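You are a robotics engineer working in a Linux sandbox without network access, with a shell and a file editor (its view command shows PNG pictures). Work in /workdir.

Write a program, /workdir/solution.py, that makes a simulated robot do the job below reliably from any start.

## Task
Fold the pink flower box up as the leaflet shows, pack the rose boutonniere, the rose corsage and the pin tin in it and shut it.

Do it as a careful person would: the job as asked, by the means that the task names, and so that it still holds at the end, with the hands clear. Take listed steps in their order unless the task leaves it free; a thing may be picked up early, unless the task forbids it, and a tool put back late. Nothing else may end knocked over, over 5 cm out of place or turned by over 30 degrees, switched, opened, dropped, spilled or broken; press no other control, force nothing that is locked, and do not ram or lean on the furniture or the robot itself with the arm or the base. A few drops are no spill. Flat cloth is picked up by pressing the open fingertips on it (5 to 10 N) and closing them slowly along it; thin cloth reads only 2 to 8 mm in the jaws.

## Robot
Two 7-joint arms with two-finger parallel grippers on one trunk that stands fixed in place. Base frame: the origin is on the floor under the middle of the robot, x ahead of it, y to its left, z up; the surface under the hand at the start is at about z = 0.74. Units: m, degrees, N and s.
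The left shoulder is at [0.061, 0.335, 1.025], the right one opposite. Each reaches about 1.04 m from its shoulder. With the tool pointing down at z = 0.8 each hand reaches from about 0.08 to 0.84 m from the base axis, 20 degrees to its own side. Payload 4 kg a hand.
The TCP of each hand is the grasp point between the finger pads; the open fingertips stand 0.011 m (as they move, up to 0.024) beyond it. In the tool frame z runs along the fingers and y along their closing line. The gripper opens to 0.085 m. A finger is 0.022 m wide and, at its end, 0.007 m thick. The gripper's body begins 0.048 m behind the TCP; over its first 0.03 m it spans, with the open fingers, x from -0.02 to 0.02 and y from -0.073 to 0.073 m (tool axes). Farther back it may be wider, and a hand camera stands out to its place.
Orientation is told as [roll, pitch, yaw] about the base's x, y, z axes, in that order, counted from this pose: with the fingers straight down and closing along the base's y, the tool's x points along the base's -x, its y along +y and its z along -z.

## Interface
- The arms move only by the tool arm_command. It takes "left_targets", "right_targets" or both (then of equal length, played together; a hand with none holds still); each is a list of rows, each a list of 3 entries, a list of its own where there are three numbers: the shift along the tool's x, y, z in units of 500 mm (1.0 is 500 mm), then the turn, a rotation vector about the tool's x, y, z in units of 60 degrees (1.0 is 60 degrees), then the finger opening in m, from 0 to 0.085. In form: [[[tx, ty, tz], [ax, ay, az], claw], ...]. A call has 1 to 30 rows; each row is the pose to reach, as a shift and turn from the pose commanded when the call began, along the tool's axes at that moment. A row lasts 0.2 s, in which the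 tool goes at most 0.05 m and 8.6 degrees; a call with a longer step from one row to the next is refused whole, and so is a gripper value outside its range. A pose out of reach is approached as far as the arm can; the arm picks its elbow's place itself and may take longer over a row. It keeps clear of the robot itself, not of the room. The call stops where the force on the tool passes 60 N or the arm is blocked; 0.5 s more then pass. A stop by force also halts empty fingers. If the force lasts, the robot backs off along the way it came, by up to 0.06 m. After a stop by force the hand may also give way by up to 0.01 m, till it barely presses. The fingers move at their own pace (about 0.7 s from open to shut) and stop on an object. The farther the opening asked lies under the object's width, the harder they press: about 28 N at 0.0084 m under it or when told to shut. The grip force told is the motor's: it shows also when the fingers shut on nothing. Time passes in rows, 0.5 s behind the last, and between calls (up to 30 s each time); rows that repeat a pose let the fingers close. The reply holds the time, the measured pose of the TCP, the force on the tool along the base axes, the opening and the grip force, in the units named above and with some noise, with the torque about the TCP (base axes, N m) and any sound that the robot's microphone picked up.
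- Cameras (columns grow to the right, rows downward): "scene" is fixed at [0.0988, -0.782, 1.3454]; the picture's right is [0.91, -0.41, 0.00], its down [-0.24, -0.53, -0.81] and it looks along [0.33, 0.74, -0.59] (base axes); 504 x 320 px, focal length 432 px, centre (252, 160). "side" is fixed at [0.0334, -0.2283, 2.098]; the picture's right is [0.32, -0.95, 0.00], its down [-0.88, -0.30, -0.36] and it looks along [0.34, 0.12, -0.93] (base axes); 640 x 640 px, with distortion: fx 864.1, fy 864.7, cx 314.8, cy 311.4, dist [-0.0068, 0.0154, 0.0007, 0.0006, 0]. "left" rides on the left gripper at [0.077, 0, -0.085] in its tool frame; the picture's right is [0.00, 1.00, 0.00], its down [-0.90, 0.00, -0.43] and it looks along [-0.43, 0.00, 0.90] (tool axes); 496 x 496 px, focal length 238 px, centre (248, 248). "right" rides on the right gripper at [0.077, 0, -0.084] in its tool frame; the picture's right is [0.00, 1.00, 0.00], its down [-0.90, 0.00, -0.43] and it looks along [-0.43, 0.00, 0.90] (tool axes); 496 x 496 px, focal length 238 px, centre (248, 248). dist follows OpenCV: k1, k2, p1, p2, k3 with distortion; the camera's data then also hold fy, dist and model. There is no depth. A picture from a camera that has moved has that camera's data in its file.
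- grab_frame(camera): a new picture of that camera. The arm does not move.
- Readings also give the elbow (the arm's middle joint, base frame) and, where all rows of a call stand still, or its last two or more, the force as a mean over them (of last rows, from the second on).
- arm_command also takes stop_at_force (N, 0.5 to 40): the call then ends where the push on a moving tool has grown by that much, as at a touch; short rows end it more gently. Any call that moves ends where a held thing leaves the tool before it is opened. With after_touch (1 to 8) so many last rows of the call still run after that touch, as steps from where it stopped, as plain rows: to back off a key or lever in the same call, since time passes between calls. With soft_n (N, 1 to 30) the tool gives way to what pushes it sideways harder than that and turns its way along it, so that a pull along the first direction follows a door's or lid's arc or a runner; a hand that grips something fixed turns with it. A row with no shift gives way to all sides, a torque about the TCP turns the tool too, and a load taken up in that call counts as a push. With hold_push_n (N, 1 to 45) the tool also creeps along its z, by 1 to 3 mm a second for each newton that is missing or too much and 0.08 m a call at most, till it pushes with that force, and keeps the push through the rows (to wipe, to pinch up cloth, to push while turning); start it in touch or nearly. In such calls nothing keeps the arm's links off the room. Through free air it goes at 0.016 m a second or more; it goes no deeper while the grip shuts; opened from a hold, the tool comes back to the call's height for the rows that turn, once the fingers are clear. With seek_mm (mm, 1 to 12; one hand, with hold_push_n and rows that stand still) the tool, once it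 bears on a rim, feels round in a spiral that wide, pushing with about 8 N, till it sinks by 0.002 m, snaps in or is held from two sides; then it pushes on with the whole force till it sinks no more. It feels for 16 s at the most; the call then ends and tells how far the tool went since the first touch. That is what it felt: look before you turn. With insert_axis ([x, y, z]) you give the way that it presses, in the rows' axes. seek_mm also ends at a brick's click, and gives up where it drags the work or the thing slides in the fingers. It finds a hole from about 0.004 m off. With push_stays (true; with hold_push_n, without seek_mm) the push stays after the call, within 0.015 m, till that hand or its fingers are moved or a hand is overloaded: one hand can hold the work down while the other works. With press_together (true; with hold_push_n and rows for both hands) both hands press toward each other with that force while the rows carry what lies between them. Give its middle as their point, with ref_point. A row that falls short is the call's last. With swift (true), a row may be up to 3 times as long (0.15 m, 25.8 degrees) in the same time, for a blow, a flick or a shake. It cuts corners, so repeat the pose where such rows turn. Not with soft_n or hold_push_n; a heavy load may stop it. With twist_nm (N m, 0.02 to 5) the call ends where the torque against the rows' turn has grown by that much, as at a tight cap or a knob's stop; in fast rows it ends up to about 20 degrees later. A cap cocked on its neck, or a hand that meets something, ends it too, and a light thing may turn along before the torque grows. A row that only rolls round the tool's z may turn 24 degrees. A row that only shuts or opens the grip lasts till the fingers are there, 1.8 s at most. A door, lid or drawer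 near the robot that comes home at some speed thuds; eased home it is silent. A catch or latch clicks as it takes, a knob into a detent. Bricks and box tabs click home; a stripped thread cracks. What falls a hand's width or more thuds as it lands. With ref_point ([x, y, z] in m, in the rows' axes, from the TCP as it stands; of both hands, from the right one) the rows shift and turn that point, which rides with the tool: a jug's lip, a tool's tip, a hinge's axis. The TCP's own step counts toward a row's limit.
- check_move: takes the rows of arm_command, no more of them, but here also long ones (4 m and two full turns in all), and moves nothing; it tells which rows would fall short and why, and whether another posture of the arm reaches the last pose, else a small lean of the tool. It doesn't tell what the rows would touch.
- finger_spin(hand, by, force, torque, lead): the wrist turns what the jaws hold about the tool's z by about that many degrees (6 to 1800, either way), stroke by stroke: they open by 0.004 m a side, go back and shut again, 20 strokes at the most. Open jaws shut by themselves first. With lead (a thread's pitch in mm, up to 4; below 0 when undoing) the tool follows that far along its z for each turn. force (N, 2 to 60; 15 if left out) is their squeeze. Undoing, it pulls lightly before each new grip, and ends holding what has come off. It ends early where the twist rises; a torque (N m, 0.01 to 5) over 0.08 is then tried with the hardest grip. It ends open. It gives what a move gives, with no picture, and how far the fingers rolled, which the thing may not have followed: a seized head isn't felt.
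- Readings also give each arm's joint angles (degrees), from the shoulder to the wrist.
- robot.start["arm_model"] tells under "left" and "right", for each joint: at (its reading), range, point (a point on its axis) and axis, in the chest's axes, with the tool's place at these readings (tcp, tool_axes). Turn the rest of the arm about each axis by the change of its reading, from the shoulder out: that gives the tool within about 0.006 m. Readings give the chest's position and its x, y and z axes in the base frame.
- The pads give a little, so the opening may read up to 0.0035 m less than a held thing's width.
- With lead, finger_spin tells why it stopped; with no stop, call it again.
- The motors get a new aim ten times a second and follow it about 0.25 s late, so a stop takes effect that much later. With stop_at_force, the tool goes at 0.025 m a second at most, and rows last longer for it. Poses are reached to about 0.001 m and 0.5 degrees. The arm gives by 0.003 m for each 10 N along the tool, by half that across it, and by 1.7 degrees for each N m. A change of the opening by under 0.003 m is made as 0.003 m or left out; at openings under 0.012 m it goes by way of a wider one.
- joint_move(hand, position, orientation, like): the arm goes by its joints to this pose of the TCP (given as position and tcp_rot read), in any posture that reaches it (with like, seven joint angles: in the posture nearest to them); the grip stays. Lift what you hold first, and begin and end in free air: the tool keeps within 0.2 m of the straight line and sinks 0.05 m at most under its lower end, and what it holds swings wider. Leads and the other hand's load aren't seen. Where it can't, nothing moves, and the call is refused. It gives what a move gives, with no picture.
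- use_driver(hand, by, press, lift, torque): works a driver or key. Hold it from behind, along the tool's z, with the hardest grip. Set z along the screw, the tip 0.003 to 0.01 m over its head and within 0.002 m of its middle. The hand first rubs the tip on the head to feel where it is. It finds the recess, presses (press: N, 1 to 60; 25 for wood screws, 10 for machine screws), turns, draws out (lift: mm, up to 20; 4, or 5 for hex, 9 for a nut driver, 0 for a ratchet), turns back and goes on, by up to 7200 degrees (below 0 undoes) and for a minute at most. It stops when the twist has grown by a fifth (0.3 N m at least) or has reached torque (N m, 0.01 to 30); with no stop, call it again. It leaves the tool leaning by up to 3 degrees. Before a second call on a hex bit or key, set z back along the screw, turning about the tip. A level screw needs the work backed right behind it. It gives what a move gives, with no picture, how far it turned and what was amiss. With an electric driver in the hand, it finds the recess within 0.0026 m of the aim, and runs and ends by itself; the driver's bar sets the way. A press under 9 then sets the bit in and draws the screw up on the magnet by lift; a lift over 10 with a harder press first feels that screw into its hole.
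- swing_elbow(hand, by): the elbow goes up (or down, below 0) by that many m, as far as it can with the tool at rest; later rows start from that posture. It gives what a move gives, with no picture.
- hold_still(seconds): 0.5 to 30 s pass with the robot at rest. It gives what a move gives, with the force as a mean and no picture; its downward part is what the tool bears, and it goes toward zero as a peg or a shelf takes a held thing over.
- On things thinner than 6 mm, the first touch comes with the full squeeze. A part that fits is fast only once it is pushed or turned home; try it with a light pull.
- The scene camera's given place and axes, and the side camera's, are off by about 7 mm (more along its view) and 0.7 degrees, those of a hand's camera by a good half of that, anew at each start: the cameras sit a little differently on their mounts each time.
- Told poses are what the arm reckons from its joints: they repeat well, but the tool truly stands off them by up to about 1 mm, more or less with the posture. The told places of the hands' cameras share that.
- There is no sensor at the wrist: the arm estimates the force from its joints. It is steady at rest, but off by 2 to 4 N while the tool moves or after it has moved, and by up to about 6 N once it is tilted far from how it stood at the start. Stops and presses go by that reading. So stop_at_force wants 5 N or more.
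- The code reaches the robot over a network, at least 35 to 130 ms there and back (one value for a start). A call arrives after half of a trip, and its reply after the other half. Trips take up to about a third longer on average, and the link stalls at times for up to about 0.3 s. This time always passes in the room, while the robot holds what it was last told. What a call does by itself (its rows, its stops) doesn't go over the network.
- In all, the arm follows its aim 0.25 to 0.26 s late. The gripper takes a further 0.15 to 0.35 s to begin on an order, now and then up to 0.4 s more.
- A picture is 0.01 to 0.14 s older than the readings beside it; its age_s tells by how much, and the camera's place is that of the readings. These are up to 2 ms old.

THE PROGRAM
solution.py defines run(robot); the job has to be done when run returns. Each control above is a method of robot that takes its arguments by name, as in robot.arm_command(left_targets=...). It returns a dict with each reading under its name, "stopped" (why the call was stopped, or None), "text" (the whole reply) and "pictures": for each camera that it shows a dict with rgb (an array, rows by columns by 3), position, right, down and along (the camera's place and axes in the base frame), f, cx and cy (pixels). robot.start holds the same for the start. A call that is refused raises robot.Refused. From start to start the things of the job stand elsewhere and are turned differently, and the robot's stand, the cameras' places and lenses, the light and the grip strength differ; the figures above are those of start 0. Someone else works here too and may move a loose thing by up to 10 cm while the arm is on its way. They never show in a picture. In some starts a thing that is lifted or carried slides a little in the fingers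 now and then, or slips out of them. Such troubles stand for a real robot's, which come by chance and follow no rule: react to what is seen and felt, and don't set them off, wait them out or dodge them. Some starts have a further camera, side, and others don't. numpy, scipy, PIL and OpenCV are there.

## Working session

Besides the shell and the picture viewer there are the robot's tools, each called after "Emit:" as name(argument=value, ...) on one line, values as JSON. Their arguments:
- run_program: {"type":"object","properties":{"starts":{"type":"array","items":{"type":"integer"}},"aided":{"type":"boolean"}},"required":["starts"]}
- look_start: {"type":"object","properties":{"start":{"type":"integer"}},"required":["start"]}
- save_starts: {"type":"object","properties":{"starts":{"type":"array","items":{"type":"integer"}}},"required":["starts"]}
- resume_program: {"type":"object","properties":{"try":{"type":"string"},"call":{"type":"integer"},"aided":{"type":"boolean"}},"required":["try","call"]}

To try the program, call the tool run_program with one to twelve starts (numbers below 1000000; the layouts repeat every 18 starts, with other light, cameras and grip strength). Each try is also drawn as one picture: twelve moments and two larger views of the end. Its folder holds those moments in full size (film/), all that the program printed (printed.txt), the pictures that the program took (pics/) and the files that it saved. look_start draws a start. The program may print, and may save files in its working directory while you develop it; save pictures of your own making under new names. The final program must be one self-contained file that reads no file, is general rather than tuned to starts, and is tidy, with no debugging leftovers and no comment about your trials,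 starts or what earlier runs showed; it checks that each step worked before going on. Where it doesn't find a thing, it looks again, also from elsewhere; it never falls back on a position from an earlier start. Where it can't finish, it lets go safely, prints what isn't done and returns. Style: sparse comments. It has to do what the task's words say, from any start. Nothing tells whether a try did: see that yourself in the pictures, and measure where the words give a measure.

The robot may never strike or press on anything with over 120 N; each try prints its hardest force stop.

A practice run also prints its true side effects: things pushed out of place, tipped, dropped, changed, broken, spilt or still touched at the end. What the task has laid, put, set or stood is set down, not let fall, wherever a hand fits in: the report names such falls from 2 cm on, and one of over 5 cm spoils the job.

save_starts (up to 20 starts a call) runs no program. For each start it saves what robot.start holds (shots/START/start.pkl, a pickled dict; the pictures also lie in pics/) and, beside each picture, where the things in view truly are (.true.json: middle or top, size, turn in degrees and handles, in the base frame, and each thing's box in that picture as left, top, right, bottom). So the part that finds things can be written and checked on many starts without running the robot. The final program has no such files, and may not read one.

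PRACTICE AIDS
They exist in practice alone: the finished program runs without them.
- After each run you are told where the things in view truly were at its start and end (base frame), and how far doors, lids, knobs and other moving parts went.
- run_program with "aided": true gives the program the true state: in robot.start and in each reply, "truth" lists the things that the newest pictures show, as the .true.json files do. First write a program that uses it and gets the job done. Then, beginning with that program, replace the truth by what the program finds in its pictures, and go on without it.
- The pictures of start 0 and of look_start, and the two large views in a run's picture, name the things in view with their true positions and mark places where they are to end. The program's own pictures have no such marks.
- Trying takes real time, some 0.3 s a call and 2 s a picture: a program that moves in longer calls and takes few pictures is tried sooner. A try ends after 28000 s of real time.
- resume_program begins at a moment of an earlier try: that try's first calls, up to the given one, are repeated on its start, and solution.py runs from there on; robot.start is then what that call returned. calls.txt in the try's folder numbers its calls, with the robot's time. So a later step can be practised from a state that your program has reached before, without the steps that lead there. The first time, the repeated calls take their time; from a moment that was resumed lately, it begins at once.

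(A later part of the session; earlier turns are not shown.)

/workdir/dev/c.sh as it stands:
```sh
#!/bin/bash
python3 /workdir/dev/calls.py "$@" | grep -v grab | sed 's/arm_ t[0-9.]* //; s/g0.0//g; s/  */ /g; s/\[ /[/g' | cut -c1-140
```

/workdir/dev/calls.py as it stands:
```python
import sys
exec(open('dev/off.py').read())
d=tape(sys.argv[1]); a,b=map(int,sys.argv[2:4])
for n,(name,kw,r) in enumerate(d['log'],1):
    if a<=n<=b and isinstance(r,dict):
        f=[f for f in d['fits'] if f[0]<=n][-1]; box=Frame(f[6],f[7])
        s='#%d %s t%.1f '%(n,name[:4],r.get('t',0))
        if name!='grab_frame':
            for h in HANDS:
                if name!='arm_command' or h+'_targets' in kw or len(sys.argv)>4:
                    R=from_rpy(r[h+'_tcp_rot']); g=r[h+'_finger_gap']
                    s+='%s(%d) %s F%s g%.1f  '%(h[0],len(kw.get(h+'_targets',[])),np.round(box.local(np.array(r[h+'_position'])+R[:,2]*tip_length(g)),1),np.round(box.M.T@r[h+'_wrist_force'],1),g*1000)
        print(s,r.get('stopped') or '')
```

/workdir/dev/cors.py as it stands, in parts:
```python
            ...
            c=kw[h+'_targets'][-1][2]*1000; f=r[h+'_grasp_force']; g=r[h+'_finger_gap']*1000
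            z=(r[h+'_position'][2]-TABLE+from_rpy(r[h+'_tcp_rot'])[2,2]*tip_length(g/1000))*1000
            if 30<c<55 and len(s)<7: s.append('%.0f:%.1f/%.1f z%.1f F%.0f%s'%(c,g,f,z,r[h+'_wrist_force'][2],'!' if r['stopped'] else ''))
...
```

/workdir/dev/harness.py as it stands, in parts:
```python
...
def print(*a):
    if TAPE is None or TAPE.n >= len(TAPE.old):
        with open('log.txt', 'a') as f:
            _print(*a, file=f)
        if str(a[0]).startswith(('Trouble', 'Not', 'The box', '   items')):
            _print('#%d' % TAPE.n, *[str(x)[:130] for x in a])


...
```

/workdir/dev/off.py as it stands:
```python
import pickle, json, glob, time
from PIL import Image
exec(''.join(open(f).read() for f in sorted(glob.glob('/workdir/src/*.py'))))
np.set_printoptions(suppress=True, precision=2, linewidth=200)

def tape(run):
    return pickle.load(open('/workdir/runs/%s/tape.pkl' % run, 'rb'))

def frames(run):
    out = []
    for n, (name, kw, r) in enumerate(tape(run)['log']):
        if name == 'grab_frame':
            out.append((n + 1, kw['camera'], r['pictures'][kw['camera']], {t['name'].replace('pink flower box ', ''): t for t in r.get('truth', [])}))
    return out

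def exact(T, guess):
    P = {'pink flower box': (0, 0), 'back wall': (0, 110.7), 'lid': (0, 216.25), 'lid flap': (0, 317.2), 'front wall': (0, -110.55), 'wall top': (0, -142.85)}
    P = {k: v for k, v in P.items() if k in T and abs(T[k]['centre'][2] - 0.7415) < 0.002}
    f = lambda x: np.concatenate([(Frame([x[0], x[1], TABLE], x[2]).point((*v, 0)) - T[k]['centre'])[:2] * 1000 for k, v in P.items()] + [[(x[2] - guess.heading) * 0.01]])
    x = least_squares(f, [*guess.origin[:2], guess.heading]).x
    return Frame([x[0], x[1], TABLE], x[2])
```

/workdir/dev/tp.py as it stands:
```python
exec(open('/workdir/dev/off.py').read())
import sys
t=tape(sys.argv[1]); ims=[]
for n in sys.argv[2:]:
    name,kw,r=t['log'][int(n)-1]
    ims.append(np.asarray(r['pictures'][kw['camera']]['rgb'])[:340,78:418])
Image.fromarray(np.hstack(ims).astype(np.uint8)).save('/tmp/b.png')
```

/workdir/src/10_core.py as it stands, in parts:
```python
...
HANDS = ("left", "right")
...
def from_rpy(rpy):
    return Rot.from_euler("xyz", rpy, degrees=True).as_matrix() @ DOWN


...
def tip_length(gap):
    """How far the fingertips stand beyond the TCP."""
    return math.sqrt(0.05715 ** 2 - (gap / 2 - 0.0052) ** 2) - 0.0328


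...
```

```bash
cd /workdir && sed -n '/packing the rose corsage/,/packing the pin/p' runs/078_start220/log.txt | cut -c1-150; dev/c.sh 078_start220 450 464; cat dev/gt.py; python3 dev/gt.py 078_start220 left 455 464
```

```text
#441 t=780 packing the rose corsage
  #446 fit2 0.97 [ 0.4   -0.005] 84.7 back=39 w-=96 w+=95 flap=64 | T 
  #446 spot left [0.572 0.389] 151 l52 | T None
  #449 spot left [0.574 0.391] 149 l50 | T None
  #453 bare 0.00
  #455 bare 0.01
  #456 stopped in row 6 (left hand): the held thing left the tool; the commanded pose is now the measured one
Trouble in packing the rose corsage: the rose corsage isn't rightly in the jaws
  #470 fit2 0.97 [ 0.399 -0.005] 84.7 back=39 w-=96 w+=94 flap=63 | T 
  #472 tray False | T None
  #476 fit2 0.98 [ 0.399 -0.005] 84.6 back=39 w-=96 w+=95 flap=64 | T 
  #476 spot left [0.574 0.388] 150 l45 | T None
  #479 spot left [0.575 0.391] 150 l45 | T None
  #483 bare 0.00
  #485 bare 0.00
Trouble in packing the rose corsage: the rose corsage isn't rightly in the jaws
  #500 fit2 0.98 [ 0.4   -0.005] 84.6 back=39 w-=96 w+=95 flap=64 | T 
  #502 tray False | T None
  #506 fit2 0.97 [ 0.4   -0.005] 84.7 back=39 w-=96 w+=95 flap=64 | T 
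  #506 spot left [0.575 0.387] 151 l45 | T None
  #509 spot left [0.576 0.39 ] 151 l45 | T None
  #513 bare 0.00
  #515 bare 0.01
Trouble in packing the rose corsage: the rose corsage isn't rightly in the jaws
  #529 fit2 0.98 [ 0.399 -0.005] 84.7 back=39 w-=96 w+=94 flap=64 | T 
  #531 tray False | T None
  #533 tray False | T None
  #537 fit2 0.97 [ 0.399 -0.005] 84.7 back=39 w-=96 w+=94 flap=64 | T 
  #537 spot left [0.576 0.387] 153 l45 | T None
  #540 spot left [0.577 0.39 ] 151 l45 | T None
  #544 bare 0.01
  #546 bare 0.01
  #557 fit1 0.97 [ 0.4   -0.005] 85.0 back=38 w-=90 w+=90 flap=64 | T 
  #567 tray 3562 [ -3. -43.] 176 l74 | T None
   items
#568 t=961 packing the pin tin
#450 l(2) [136.7 410.5 126.5] F[0.3 0. 0.7] g72.8 
#451 l(2) [136.5 411. 86. ] F[-0.1 -0. -0.2] g72.8 
#452 l(3) [136.5 410.7 50.8] F[-0.2 1.4 -0.2] g72.8 
#454 l(3) [136.6 410.5 16.3] F[0.2 0.4 -0.9] g72.8 
#456 l(6) [137.7 410.8 10.7] F[-0.4 0.4 -0.9] g52.9 stopped in row 6 (left hand): the held thing left the tool; the commanded pose is now th
#457 l(1) [137.4 410.9 9. ] F[-0.4 0.2 -1.1] g44.0 r(1) [57.4 -316. 357. ] F[0.9 1.7 1.2] 
#458 hold t804.7 l(0) [137.5 410.8 9. ] F[-0.4 0.2 -1.2] g44.0 r(0) [57.4 -316. 357. ] F[0.7 1.7 1.2] 
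#459 hold t805.8 l(0) [137.5 410.8 9. ] F[-0.5 0.2 -1.2] g44.0 r(0) [57.4 -316. 357. ] F[0.9 1.6 1.1] 
#460 hold t807.0 l(0) [137.4 410.8 9. ] F[-0.5 0.3 -1.3] g44.0 r(0) [57.4 -316. 357. ] F[0.8 1.7 1.2] 
#461 hold t808.1 l(0) [137.4 410.8 9. ] F[-0.5 0.2 -1.3] g44.0 r(0) [57.4 -316. 357. ] F[1. 1.6 1.2] 
#462 l(6) [137.5 410.8 9.6] F[-0.4 0.3 -1. ] g47.9 
#463 l(6) [137.5 410.8 15.5] F[-0.5 0.2 -1. ] g72.0 
#464 l(3) [137.1 410. 85.7] F[0.5 0.1 -0.7] g72.0 
exec(open('/workdir/dev/off.py').read())
import sys
t=tape(sys.argv[1]); h=sys.argv[2]; last=None
for n in range(int(sys.argv[3])-1,int(sys.argv[4])+1):
    name,kw,r=t['log'][n-1]
    if not isinstance(r,dict) or 't' not in r: continue
    if last is not None and kw.get(h+'_targets'): print('#%d r%d cmd%.1f %.1fs gap%.1f f%.1f'%(n,len(kw[h+'_targets']),kw[h+'_targets'][-1][2]*1000,r['t']-last,r[h+'_finger_gap']*1000,r[h+'_grasp_force']),(r['stopped'] or '')[8:17], end=' | ')
    last=r['t']
print()
#456 r6 cmd43.5 3.6s gap52.9 f0.9 in row 6  | #457 r1 cmd43.5 0.8s gap44.0 f0.5  | #462 r6 cmd47.5 1.8s gap47.9 f0.0  | #463 r6 cmd72.0 2.3s gap72.0 f0.1  | #464 r3 cmd72.0 1.2s gap72.0 f0.1  | 
```

```bash
cd /workdir && grep -n "plan" runs/078_start232/log.txt; sed -n '/folding a lid wing/,/folding the lid flap/p' runs/078_start232/log.txt | cut -c1-150; dev/c.sh 078_start232 248 268
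```

```text
5:  plan [0.46 0.14] -101.99999999999999 26 edge 0.344
7:  plan [0.46 0.14] -102.0 26 edge 0.344
#246 t=442 folding a lid wing
  #269 out 3081/3217 | T 
  #272 out 3/120 | T 
Trouble in folding a lid wing: the card hasn't stayed as it was folded
  #281 fit2 0.88 [0.458 0.142] -102.3 back=37 | T 
  #286 fit2 0.98 [0.461 0.142] -103.0 back=37 | T 
  #291 fit1 0.92 [0.461 0.144] -102.8 back=38 | T 
  #316 out 0/3239 | T 
  #319 out 0/119 | T 
#319 t=572 folding a lid wing
  #327 fit2 0.88 [0.461 0.142] -103.3 back=31 w-=90 | T 
  #333 fit1 0.97 [0.461 0.142] -102.8 back=27 w-=90 | T 
  #351 out 0/2631 | T 
  #354 out 0/1396 | T 
#354 t=631 folding the lid flap
#248 r(3) [-2.4 254.3 5.4] F[6.4 -1. 29.4] 
#249 l(18) [-147.8 250.2 40. ] F[-2.3 -1.4 0.4] 
#250 l(4) [-147.4 249.5 4.4] F[-1.2 -2.3 1.9] 
#251 l(4) [-147.4 249.7 -0.3] F[-2.9 -1.2 2.8] 
#252 l(3) [-147.5 249.7 -1.2] F[-2.5 -2.1 1.9] 
#253 l(3) [-147.5 250.3 -2.4] F[-1.7 -0. 2. ] 
#254 l(3) [-147.9 249.9 -3.3] F[-2.5 -0.9 2.5] 
#255 l(3) [-147.2 250.1 -4.1] F[-1.1 -1.4 3.6] 
#256 l(3) [-146.5 250.2 -4.2] F[-5.4 -0.3 4.1] 
#257 l(3) [-146.4 250.2 -4.4] F[-7.4 -0.6 3.6] 
#258 l(4) [-148.5 249.7 -4.4] F[-1.5 -2.3 0.9] 
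#259 l(3) [-149.1 249.8 -0.9] F[-2.1 -1.7 -0.9] 
#260 l(4) [-142.1 250.2 -0.7] F[-1.9 -0.6 1.8] 
#261 l(4) [-135.2 249.8 -0.1] F[-2.7 -1.4 3.7] 
#262 l(4) [-152.4 210.1 6.6] F[-0.7 -3. 1.3] 
#263 l(13) [-100.8 210.1 33.8] F[-3.6 0.3 1.8] 
#264 l(7) [-61.1 210.6 17.1] F[-1.5 -0.9 2.6] 
#265 hold t478.7 l(0) [-61.1 210.6 17.3] F[-1.3 -1.2 2.5] r(0) [-3.1 254.6 5.2] F[5.6 -0.6 29.7] 
#266 l(9) [-122.9 210.2 36.6] F[-1.5 -2.7 2.6] 
#267 l(2) [-122.7 210. 90.4] F[-2.5 -1.4 -0.1] 
#268 l(4) [-122.4 209.8 200.2] F[-3.2 -2.7 -0.2] 
```

```bash
cd /workdir && python3 dev/tp.py 078_start220 453 455 483 485 && python3 - <<'E'
exec(open('/workdir/dev/off.py').read())
import glob
for run in [r.split('/')[-2] for r in sorted(glob.glob('/workdir/runs/07[378]_*/tape.pkl'))]:
    t=tape(run); L=t['log']; out=[]
    for n,(name,kw,r) in enumerate(L):
        for h in HANDS:
            if name=='arm_command' and kw.get(h+'_targets') and abs(kw[h+'_targets'][-1][2]-0.0435)<1e-5 and L[n+1][0]=='hold_still' and L[n-1][0]!='hold_still' and (L[n-1][0]=='grab_frame' or L[n-2][0]=='grab_frame'):
                out.append('#%d %s%s g%.1f f%s'%(n+1,h[0],'*' if L[n-1][0]!='grab_frame' else '',L[n+1][2][h+'_finger_gap']*1000,np.array([L[n+k][2][h+'_grasp_force'] for k in range(1,5)])))
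    print(run[9:],*out)
E
```

```text
201 #462 l g47.6 f[9.5 9.6 9.2 9.5] #473 l* g46.8 f[8.5 9.  8.2 8.2]
202 #453 l g46.0 f[8.8 9.1 8.7 8.6] #465 l* g46.0 f[9.1 8.6 8.7 8.8]
203 #458 l g47.5 f[10.9 10.1 10.3  9.9] #469 l* g47.3 f[10.2 10.6 10.5 10.3]
204 #552 l g47.2 f[12.1 12.3 12.3 12.1] #564 l* g47.2 f[12.7 12.  12.  11.9]
205 #453 l g48.0 f[6.4 7.  7.  7.3] #464 l* g48.0 f[7.4 6.8 6.9 7.1]
206 #450 l g47.6 f[ 9.7 10.7 10.5 10.4] #461 l* g47.6 f[10.5  9.9 10.1  9.8]
207 #472 l g47.5 f[9.8 9.1 9.2 9.6] #483 l* g47.5 f[8.7 9.  9.5 8.7]
208
209 #468 l g47.9 f[8.5 8.3 8.8 8.5] #479 l* g47.6 f[8.2 8.  8.  7.6]
210 #486 l g47.6 f[10.6 10.2  9.4 10.6] #497 l* g47.6 f[ 9.2  9.4 10.   9.2]
211 #461 l g46.3 f[11.9 12.4 12.3 12.7] #472 l* g46.3 f[11.9 12.  11.8 12.3]
212
213 #489 l g47.6 f[ 9.8 10.1 10.  10.3] #501 l* g47.6 f[ 9.8  9.7 10.2  9.4]
214 #467 l g46.7 f[12.  12.5 12.3 12.2] #478 l* g46.7 f[12.2 11.7 12.2 12.3]
215 #470 l g47.4 f[11.8 12.2 12.2 11.9] #482 l* g47.4 f[11.3 11.5 11.7 12. ]
221 #459 l g47.1 f[10.8 10.9 10.7 10.4] #470 l* g47.1 f[10.5 10.9 10.5 10.7]
222 #492 l g47.1 f[11.  10.8 11.  11. ] #504 l* g47.1 f[11.  10.7 10.7 11. ]
223 #457 l g47.6 f[11.2 11.3 10.7 11.4] #468 l* g47.3 f[10.8 10.7 10.9 10.8]
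216 #456 l g47.3 f[11.8 11.4 11.7 11.5] #468 l* g47.3 f[11.8 11.2 10.9 11.1]
217 #477 l g46.6 f[10.5  9.9  9.7 10. ] #489 l* g46.6 f[10.   9.4 10.3 10.1]
218 #467 l g47.2 f[12.2 12.2 12.7 12.5] #479 l* g47.2 f[12.3 12.5 12.1 12.4]
219 #468 l g47.6 f[10.2  9.7  9.7 10. ] #479 l* g47.6 f[10.   9.2  9.8  9.1]
220 #457 l* g44.0 f[0.7 0.5 0.6 0.1] #486 l g44.0 f[0.6 0.  0.7 0.6] #516 l g44.0 f[0.8 1.1 0.1 0.5] #547 l g44.0 f[0.7 1.1 1.2 1.5] #559 l* g44.0 f[1.4 1.  0.7 0.4]
224 #448 l g47.3 f[11.  10.8 11.  11.1] #459 l* g47.3 f[11.1 11.7 10.6 11.8]
226 #480 l g46.9 f[ 9.8  9.4  9.6 10. ] #492 l* g46.9 f[10.   9.9 10.1  9.6]
230 #459 l g47.5 f[10.2 10.4 10.1 10.6] #470 l* g47.5 f[ 9.6 10.2  9.9  9.8]
231 #462 l g46.9 f[10.5 10.4 10.3 10.8] #474 l* g46.9 f[10.7 10.4 10.6 10.2]
232 #511 l g47.2 f[12.8 12.4 12.8 12.8] #522 l* g47.2 f[12.2 12.1 13.  12.4]
239 #482 l g47.6 f[10.3 10.6  9.7  9.8] #494 l* g47.6 f[9.6 9.4 9.7 9.9]
241 #447 l g47.6 f[ 9.8 10.1 10.3 10.4] #459 l* g47.6 f[10.1 10.3 10.  10.4]
```

View /tmp/b.png

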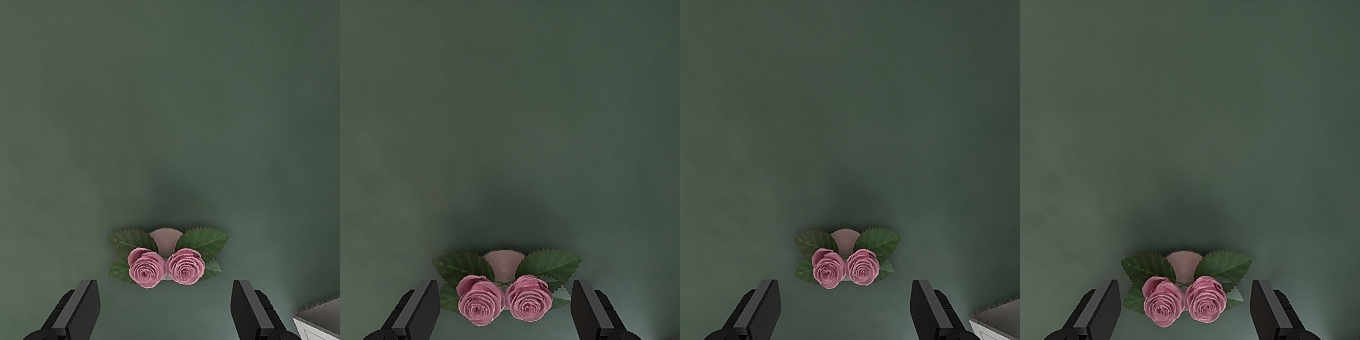

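```bash
cd /workdir && head -40 dev/cors.py; python3 - <<'E'
exec(open('/workdir/dev/off.py').read())
import glob
t=tape('078_start220')
for n in (455,456,457): print(n,t['log'][n-1][2]['text'][:420].replace('\n',' ; '))
for run in [r.split('/')[-2] for r in sorted(glob.glob('/workdir/runs/07[378]_*/tape.pkl'))]:
    t=tape(run); L=t['log']; out=[]
    for n,(name,kw,r) in enumerate(L):
        for h in HANDS:
            for g in (0.0435,0.044):
              if name=='arm_command' and kw.get(h+'_targets') and abs(kw[h+'_targets'][-1][2]-g)<1e-5 and L[n-1][0]=='grab_frame' and len(kw[h+'_targets'])==6 and abs(np.array(kw[h+'_targets'][-1][0])).max()<1e-6:
                R=from_rpy(r[h+'_tcp_rot']); z=r[h+'_position'][2]+R[2,2]*tip_length(r[h+'_finger_gap'])
                out.append('%s g%.1f f%.1f z%.1f tilt%.0f %.1fs'%('C' if g<0.044 else 'T',r[h+'_finger_gap']*1000,r[h+'_grasp_force'],z*1000-740,np.degrees(np.arccos(-R[2,2])),r['t']-L[n-2][2]['t']))
    print(run[9:],*out[:2],sep=' | ')
E
```

```text
exec(open('/workdir/dev/off.py').read())
import sys
for run in sys.argv[1:]:
    try: t=tape(run); L=open('/workdir/runs/%s/log.txt'%run).read().split('\n')
    except Exception: continue
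    a=[int(l.split()[0][1:]) for l in L if l.startswith('#') and 'packing the rose corsage' in l]
    b=[int(l.split()[0][1:]) for l in L if l.startswith('#') and 'packing the pin' in l] or [10**6]
    if not a: continue
    s=[]
    for n,(name,kw,r) in enumerate(t['log'],1):
        if not a[0]<n<b[0] or name!='arm_command' or not isinstance(r,dict): continue
        for h in HANDS:
            if not kw.get(h+'_targets'): continue
            c=kw[h+'_targets'][-1][2]*1000; f=r[h+'_grasp_force']; g=r[h+'_finger_gap']*1000
            z=(r[h+'_position'][2]-TABLE+from_rpy(r[h+'_tcp_rot'])[2,2]*tip_length(g/1000))*1000
            if 30<c<55 and len(s)<7: s.append('%.0f:%.1f/%.1f z%.1f F%.0f%s'%(c,g,f,z,r[h+'_wrist_force'][2],'!' if r['stopped'] else ''))
    print(run,'gs%.0f'%max(r['left_grasp_force'] for _,_,r in t['log'][:60] if isinstance(r,dict) and 'left_grasp_force' in r),' | '.join(s[:7]))
455 taken
456 t: 802.8 ; left_position: [0.5745, 0.3915, 0.771] ; left_tcp_rot: [-0.1, -0.1, -121.0] ; left_wrist_force: [-0.4, 0.4, -0.9] ; left_mean force: [-0.25, 0.36, 0.74] ; left_torque: [-0.08, -0.2, 0.24] ; left_finger_gap: 0.0529 ; left_grasp_force: 0.9 ; left_joint angles: [14.7, 51.2, 37.0, 91.8, -37.6, 50.1, -22.1] ; left_elbow: [0.381, 0.2519, 1.2851] ; right_position: [0.4195, -0.3248, 1.1197] ; right_tcp_rot: [0.2, 19.9, -179.9] ; right_wr
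457 t: 803.6 ; left_position: [0.5743, 0.3916, 0.7708] ; left_tcp_rot: [-0.1, -0.1, -121.0] ; left_wrist_force: [-0.4, 0.2, -1.1] ; left_torque: [-0.01, -0.17, 0.36] ; left_finger_gap: 0.044 ; left_grasp_force: 0.5 ; left_joint angles: [14.7, 51.2, 36.9, 91.9, -37.7, 50.0, -22.1] ; left_elbow: [0.381, 0.253, 1.2859] ; right_position: [0.4195, -0.3248, 1.1197] ; right_tcp_rot: [0.2, 19.9, -179.9] ; right_wrist_force: [1.1, 1.6, 1.2] ; right_torq
201 | C g47.6 f10.0 z10.4 tilt0 2.5s | T g49.6 f20.1 z5.2 tilt0 3.0s
202 | C g46.0 f9.1 z10.8 tilt0 2.4s | T g49.6 f21.8 z5.0 tilt6 2.4s
203 | C g47.5 f10.5 z9.4 tilt0 2.3s | T g49.5 f19.9 z5.6 tilt0 2.4s
204 | C g47.2 f11.6 z11.1 tilt0 2.5s | T g49.7 f21.5 z4.8 tilt0 2.4s
205 | C g48.0 f6.9 z10.4 tilt0 2.5s | T g49.6 f20.2 z4.5 tilt0 3.4s
206 | C g47.6 f10.7 z10.6 tilt0 3.0s | T g49.1 f18.0 z4.4 tilt12 2.8s
207 | C g47.5 f9.1 z10.7 tilt0 2.5s | T g49.7 f15.9 z5.6 tilt0 2.5s
208
209 | C g47.9 f8.8 z10.5 tilt0 2.2s | T g49.6 f18.2 z4.4 tilt0 2.4s
210 | C g47.6 f9.9 z11.0 tilt0 2.3s | T g49.6 f19.4 z5.1 tilt0 2.6s
211 | C g46.3 f12.6 z10.6 tilt0 2.9s | T g49.7 f23.3 z5.9 tilt6 2.5s
212
213 | C g47.6 f10.8 z10.7 tilt0 2.5s | T g49.5 f17.1 z5.1 tilt0 2.3s
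214 | C g46.7 f12.0 z10.6 tilt0 2.8s | T g49.5 f19.6 z5.0 tilt0 2.4s
215 | C g47.4 f12.0 z10.6 tilt0 2.4s | T g49.6 f17.0 z4.7 tilt12 2.5s
221 | C g47.1 f10.9 z9.7 tilt0 2.3s | T g49.7 f17.6 z5.2 tilt0 2.5s
222 | C g47.1 f10.9 z10.7 tilt0 2.5s | T g49.3 f18.7 z5.5 tilt0 2.5s
223 | C g47.6 f11.0 z10.9 tilt0 2.4s | T g49.6 f17.0 z5.4 tilt0 2.4s
216 | C g47.3 f10.7 z10.7 tilt0 2.4s | T g49.7 f19.2 z4.9 tilt0 2.4s
217 | C g46.6 f10.1 z10.8 tilt0 2.3s | T g49.2 f22.5 z5.4 tilt0 2.4s
218 | C g47.2 f11.8 z10.2 tilt0 2.5s | T g49.7 f21.3 z5.4 tilt0 2.2s
219 | C g47.6 f9.8 z10.6 tilt0 2.4s | T g49.6 f18.1 z4.9 tilt0 2.4s
220 | C g52.9 f0.9 z10.7 tilt0 3.6s | C g44.5 f1.1 z9.6 tilt0 2.4s
224 | C g47.3 f11.7 z10.2 tilt0 2.3s | T g49.7 f16.8 z4.6 tilt6 2.5s
226 | C g46.9 f10.3 z9.6 tilt0 3.0s | T g49.9 f19.5 z7.4 tilt0 2.5s
230 | C g47.5 f10.7 z11.0 tilt0 2.5s | T g49.7 f18.5 z4.8 tilt0 2.4s
231 | C g46.9 f10.7 z9.5 tilt6 2.3s | T g49.5 f20.1 z5.1 tilt0 2.4s
232 | C g47.2 f12.3 z11.1 tilt0 2.4s | T g50.0 f24.6 z5.5 tilt0 2.4s
239 | C g47.6 f10.2 z11.1 tilt0 2.5s | T g49.6 f16.7 z5.3 tilt0 2.5s
241 | C g47.6 f10.0 z10.4 tilt0 2.2s | T g49.6 f19.2 z5.3 tilt0 2.2s
```

```bash
cd /workdir && python3 dev/cors.py $(ls runs | awk '$0<"073"') 2>/dev/null | cut -c1-150 | awk 'NF>3' | tail -60
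```

```text
035_start16 gs24 33:36.4/14.4 z3.5 F5 | 33:36.4/13.6 z40.0 F-0 | 33:36.4/14.8 z90.4 F-0 | 33:36.7/14.3 z88.6 F0 | 33:36.7/14.3 z109.1 F0 | 33:36.7/14.
035_start17 gs17 33:38.7/10.4 z0.5 F2 | 33:38.7/10.2 z38.9 F1 | 33:38.7/10.8 z89.1 F-2 | 33:32.7/0.0 z87.6 F0! | 33:32.7/0.2 z158.1 F0 | 33:32.7/0.1 z
035_start4 gs26 33:37.2/13.3 z1.4 F1 | 33:37.2/12.8 z40.0 F1 | 33:37.2/12.8 z214.4 F0 | 33:37.2/13.1 z213.4 F1 | 33:37.2/13.0 z108.6 F1 | 33:37.2/12.5
047_start0 gs24 54:54.8/0.6 z7.3 F2 | 51:50.8/0.1 z7.1 F3 | 48:49.6/3.6 z7.3 F4 | 48:49.6/3.3 z40.5 F0 | 48:49.6/2.8 z216.0 F1 | 48:49.6/2.7 z216.3 F1
047_start14 gs18 54:53.1/0.8 z7.3 F-0 | 51:51.2/1.9 z7.2 F2 | 48:46.7/15.3 z7.6 F-0! | 48:46.7/15.3 z7.5 F2 | 48:46.7/15.1 z39.0 F-1 | 48:46.7/14.9 z2
047_start15 gs30 54:52.2/1.1 z7.7 F4 | 51:51.1/0.7 z7.7 F5 | 48:49.2/5.6 z8.3 F6 | 48:48.8/3.2 z40.1 F0 | 48:48.8/3.3 z215.5 F1 | 48:48.8/3.2 z214.8 F
047_start17 gs16 54:54.0/1.4 z7.2 F4 | 51:52.8/3.2 z7.1 F6 | 51:51.3/0.0 z37.5 F-0! | 51:51.3/0.1 z108.2 F-1 | 51:51.3/0.0 z240.0 F-1 | 51:51.3/0.1 z3
047_start2 gs30 54:53.6/0.2 z7.2 F4 | 51:51.2/1.4 z7.2 F4 | 48:49.1/5.1 z7.1 F6 | 48:49.1/4.1 z39.3 F-0 | 48:48.9/4.1 z89.5 F1 | 48:48.9/3.7 z89.3 F0 
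047_start22 gs22 54:54.1/0.1 z7.2 F-0 | 51:51.2/0.8 z7.0 F1 | 48:49.1/3.6 z7.2 F2 | 48:49.1/3.3 z40.6 F-1 | 48:49.1/3.8 z214.9 F-2 | 48:49.1/3.7 z214.
056_start0 gs24 54:53.6/0.0 z6.9 F1 | 51:50.8/0.0 z6.2 F1 | 48:47.6/0.2 z5.7 F1 | 44:44.7/0.1 z5.3 F1 | 41:41.5/0.1 z4.7 F1 | 38:37.7/0.1 z4.2 F1 | 35
057_start15 gs30 54:54.8/0.5 z7.9 F4 | 51:50.7/1.5 z8.0 F3 | 48:49.6/4.2 z8.3 F4 | 44:47.7/9.5 z8.3 F5 | 41:46.2/16.3 z8.2 F5 | 41:46.2/15.0 z40.9 F0 
061_start1 gs22 54:53.9/0.0 z7.4 F3 | 51:51.4/1.6 z7.2 F5 | 48:49.7/4.1 z7.3 F6 | 48:49.3/3.4 z39.2 F-0 | 48:49.3/3.2 z215.6 F0 | 48:49.3/2.9 z214.3 F
061_start12 gs22 54:54.0/0.3 z7.6 F2 | 51:51.2/0.5 z7.3 F3 | 48:49.6/3.9 z7.7 F5 | 44:48.0/7.7 z7.7 F5 | 44:48.0/7.8 z41.4 F-1 | 44:48.0/7.9 z90.5 F1 
061_start2 gs29 54:53.6/0.6 z7.3 F3 | 51:50.8/1.4 z7.1 F4 | 48:49.1/5.3 z7.2 F5 | 48:48.9/3.9 z40.0 F1 | 48:48.9/4.1 z89.5 F0 | 48:48.9/3.5 z89.9 F1 |
061_start3 gs32 54:54.1/0.2 z7.8 F0 | 51:51.2/0.3 z7.4 F2 | 48:48.4/2.5 z7.1 F4 | 44:45.5/1.9 z7.4 F1! | 44:45.5/2.4 z7.3 F4 | 41:43.7/6.4 z7.4 F5 | 4
061_start5 gs16 54:54.9/0.6 z7.2 F2 | 51:50.1/1.5 z7.5 F-1! | 51:50.4/1.1 z7.1 F4 | 48:49.3/4.7 z7.6 F5 | 48:49.3/3.9 z40.2 F-1 | 48:49.3/4.2 z90.1 F-
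061_start7 gs35 54:53.9/0.5 z7.1 F3 | 51:51.2/0.8 z7.0 F4 | 48:48.7/4.1 z7.4 F5 | 48:48.7/4.3 z39.6 F-1 | 48:48.7/4.1 z214.2 F0 | 48:48.7/4.6 z213.7 F
065_start1 gs23 54:54.9/0.0 z11.4 F2 | 51:50.8/0.4 z10.5 F2 | 48:48.6/1.6 z10.1 F2! | 48:48.6/2.1 z10.0 F1 | 44:47.3/5.8 z10.0 F1 | 44:47.3/6.1 z40.4 
065_start6 gs24 54:54.0/0.0 z10.3 F-1 | 51:51.2/0.0 z9.7 F-1 | 48:49.3/3.1 z9.8 F0 | 44:48.0/6.6 z9.8 F-0 | 44:48.0/6.8 z40.1 F-2 | 44:48.0/7.3 z214.7
065_start8 gs23 54:53.6/0.0 z11.2 F-1 | 51:50.8/0.2 z10.5 F-1 | 48:49.6/2.9 z10.7 F-0 | 44:48.0/7.8 z10.8 F-0 | 44:48.0/8.1 z41.1 F-1 | 44:48.0/7.5 z2
065_start9 gs31 54:54.0/0.0 z11.6 F1 | 51:51.1/0.1 z11.1 F1 | 48:53.6/1.9 z10.8 F1! | 48:48.2/0.6 z9.9 F1 | 44:46.8/6.6 z10.6 F1 | 44:46.8/6.1 z40.8 F
066_start10 gs26 54:54.8/0.0 z12.0 F0 | 51:50.8/0.3 z11.2 F0 | 48:48.7/4.3 z11.3 F2 | 48:48.7/3.7 z40.7 F-0 | 48:48.7/4.5 z215.7 F-1 | 48:48.7/4.7 z21
066_start11 gs24 54:54.0/0.1 z11.2 F2 | 51:50.8/0.1 z10.5 F2 | 48:48.9/2.9 z10.2 F2! | 48:48.3/1.5 z10.4 F2 | 44:46.7/7.5 z10.2 F3 | 44:46.7/7.5 z40.7
066_start13 gs35 54:53.6/0.0 z10.4 F0 | 51:50.9/0.4 z9.9 F0 | 48:48.0/0.1 z9.4 F0! | 48:48.0/0.1 z9.6 F0 | 44:53.6/0.1 z11.6 F1! | 44:45.1/0.6 z10.0 F
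066_start16 gs29 54:54.0/0.0 z11.8 F-0 | 51:51.1/0.0 z11.2 F-0 | 48:49.3/3.3 z11.4 F0 | 44:47.5/11.4 z11.3 F3 | 44:47.5/11.7 z41.1 F0 | 44:47.5/10.8 z
066_start2 gs26 54:54.5/0.0 z11.6 F2 | 51:51.2/0.0 z10.9 F2 | 48:49.1/3.0 z10.9 F3 | 44:47.6/10.1 z10.8 F3 | 44:47.6/10.8 z40.7 F-0 | 44:47.6/10.1 z90
066_start3 gs32 54:54.3/0.1 z10.4 F0 | 51:50.7/0.0 z9.7 F1 | 48:48.1/0.0 z9.1 F0! | 48:48.1/0.2 z10.0 F-0 | 44:50.4/1.5 z10.5 F-0! | 44:45.2/0.9 z9.7 
066_start4 gs27 54:54.5/0.0 z11.3 F1 | 51:51.6/0.0 z10.7 F1 | 48:49.2/3.3 z10.6 F2 | 44:47.6/9.6 z10.7 F4 | 44:47.6/10.1 z40.5 F1 | 44:47.6/9.9 z216.5
068_start0 gs21 44:47.6/9.3 z10.9 F3 | 44:47.6/8.6 z40.4 F-0 | 44:47.6/9.5 z215.5 F1 | 44:47.6/8.7 z215.2 F1 | 44:47.6/9.6 z213.7 F0 | 44:47.6/8.9 z88
068_start13 gs35 44:46.7/14.0 z10.6 F3 | 44:46.7/14.0 z41.0 F-1 | 44:46.7/13.3 z215.6 F-2 | 44:46.7/13.3 z214.1 F-1 | 44:46.7/14.2 z88.9 F-1 | 44:46.7
068_start14 gs18 44:47.7/9.8 z10.5 F2 | 44:47.7/9.7 z40.7 F-1 | 44:47.7/9.5 z215.9 F-1 | 44:47.7/9.8 z214.7 F-2 | 44:47.7/9.5 z89.2 F-2 | 44:47.7/9.8 
068_start15 gs30 44:47.4/10.7 z10.7 F2 | 44:47.4/11.1 z40.7 F-0 | 44:47.4/10.3 z215.2 F1 | 44:47.4/11.5 z215.9 F0 | 44:47.4/10.9 z214.1 F-1 | 44:47.4/
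068_start17 gs16 44:48.0/8.1 z10.7 F5 | 44:48.0/7.7 z41.1 F-2 | 44:48.0/7.4 z92.1 F0 | 44:48.0/7.5 z90.9 F2 | 44:48.0/7.4 z89.6 F2 | 44:48.0/7.2 z89.7
068_start3 gs32 44:47.3/13.8 z10.8 F3 | 44:47.3/14.2 z40.9 F0 | 44:47.3/13.4 z215.8 F-0 | 44:47.3/13.5 z214.6 F-1 | 44:47.3/13.8 z89.1 F0 | 44:47.3/13
072_start0 gs21 44:47.6/8.5 z9.6 F3 | 44:47.6/8.7 z39.5 F0 | 44:47.6/8.4 z215.1 F0 | 44:47.6/8.2 z214.6 F1 | 44:47.6/8.3 z213.5 F0 | 44:47.6/8.6 z88.3
072_start13 gs35 44:43.2/0.0 z9.8 F0 | 48:47.2/0.0 z10.4 F0 | 44:46.7/12.5 z10.9 F2 | 44:46.4/12.1 z40.8 F-1 | 44:46.4/13.0 z217.2 F-2 | 44:46.4/11.7 
072_start17 gs17 44:48.0/7.3 z11.0 F5 | 44:48.0/7.5 z41.4 F-1 | 44:48.0/6.5 z90.8 F-0 | 44:48.0/7.2 z91.5 F3 | 44:47.7/6.7 z89.3 F-1 | 44:47.7/7.2 z90
072_start3 gs32 44:47.3/14.5 z10.0 F3 | 44:47.3/13.4 z40.1 F-1 | 44:47.3/13.5 z213.6 F1 | 44:47.3/13.6 z213.7 F-0 | 44:47.3/13.3 z89.0 F-1 | 44:47.3/1
072_start8 gs24 44:47.6/9.1 z11.0 F1 | 44:47.6/8.5 z40.7 F-2 | 44:47.6/9.2 z216.5 F-3 | 44:47.6/8.8 z214.8 F-3 | 44:47.6/8.8 z89.1 F-2 | 44:47.6/9.0 z
```

```bash
cd /workdir && python3 dev/cors.py $(ls runs | awk '$0>"073"') 2>/dev/null | cut -c1-42 | tr '\n' ';'; echo; cat dev/patch_slip.py | head -30; python3 dev/gt.py 066_start13 left 440 470 | cut -c1-700
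```

```text
073_start201 gs16 44:47.6/10.0 z10.4 F1 | ;073_start202 gs31 44:46.0/9.1 z10.8 F3 | 4;073_start203 gs29 44:47.5/10.5 z9.4 F3 | 4;073_start204 gs36 44:47.2/11.6 z11.1 F4 | ;073_start205 gs18 44:48.0/6.9 z10.4 F4 | 4;073_start206 gs15 44:47.6/10.7 z10.6 F2 | ;077_start207 gs23 44:47.5/9.1 z10.7 F3 | 4;077_start209 gs21 44:47.9/8.8 z10.5 F2 | 4;077_start210 gs20 44:47.6/9.9 z11.0 F1 | 4;077_start211 gs25 44:46.3/12.6 z10.6 F5 | ;077_start213 gs22 44:47.6/10.8 z10.7 F5 | ;077_start214 gs26 44:46.7/12.0 z10.6 F3 | ;077_start215 gs22 44:47.4/12.0 z10.6 F4 | ;077_start221 gs26 44:47.1/10.9 z9.7 F0 | 4;077_start222 gs26 44:47.1/10.9 z10.7 F2 | ;077_start223 gs34 44:47.6/11.0 z10.9 F2 | ;078_start216 gs32 44:47.3/10.7 z10.7 F4 | ;078_start217 gs32 44:46.6/10.1 z10.8 F4 | ;078_start218 gs37 44:47.2/11.8 z10.2 F-1 |;078_start219 gs26 44:47.6/9.8 z10.6 F4 | 4;078_start220 gs26 44:52.9/0.9 z10.7 F-1! |;078_start224 gs23 44:47.3/11.7 z10.2 F1 | ;078_start226 gs28 44:46.9/10.3 z9.6 F4 | 4;078_start230 gs32 44:47.5/10.7 z11.0 F6 | ;078_start231 gs25 44:46.9/10.7 z9.5 F2 | 4;078_start232 gs35 44:47.2/12.3 z11.1 F6 | ;078_start239 gs28 44:47.6/10.2 z11.1 F2 | ;078_start241 gs33 44:47.6/10.0 z10.4 F0 | ;
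def fb(self):
    d = pickle.load(open('/workdir/runs/%s/tape.pkl' % RESUME[0], 'rb'))
    self.mounts.update(d['fits'][-1][10])
    self.ground = type('G', (), {'edge': 0.392, 'room': lambda s, p: 100})()
Job.find_blank = fb
_pack = Job.pack
def pack(self, item):
    if self.tried == 0:
        raise Trouble('resumed after a slip')
    _pack(self, item)
Job.pack = pack
#445 r4 cmd0.0 1.3s gap0.0 f31.3  | #449 r15 cmd0.0 3.5s gap0.0 f31.9  | #450 r9 cmd0.0 2.6s gap0.0 f31.3  | #452 r18 cmd0.0 6.1s gap0.0 f32.4  | #453 r18 cmd0.0 4.7s gap0.0 f32.6  | #457 r12 cmd0.0 2.9s gap0.0 f33.0  | #463 r5 cmd0.0 1.6s gap0.0 f31.8  | #464 r15 cmd0.0 3.5s gap0.0 f31.2  | Traceback (most recent call last):
  File "/workdir/dev/gt.py", line 5, in <module>
    name,kw,r=t['log'][n-1]
              ~~~~~~~~^^^^^
IndexError: list index out of range
```

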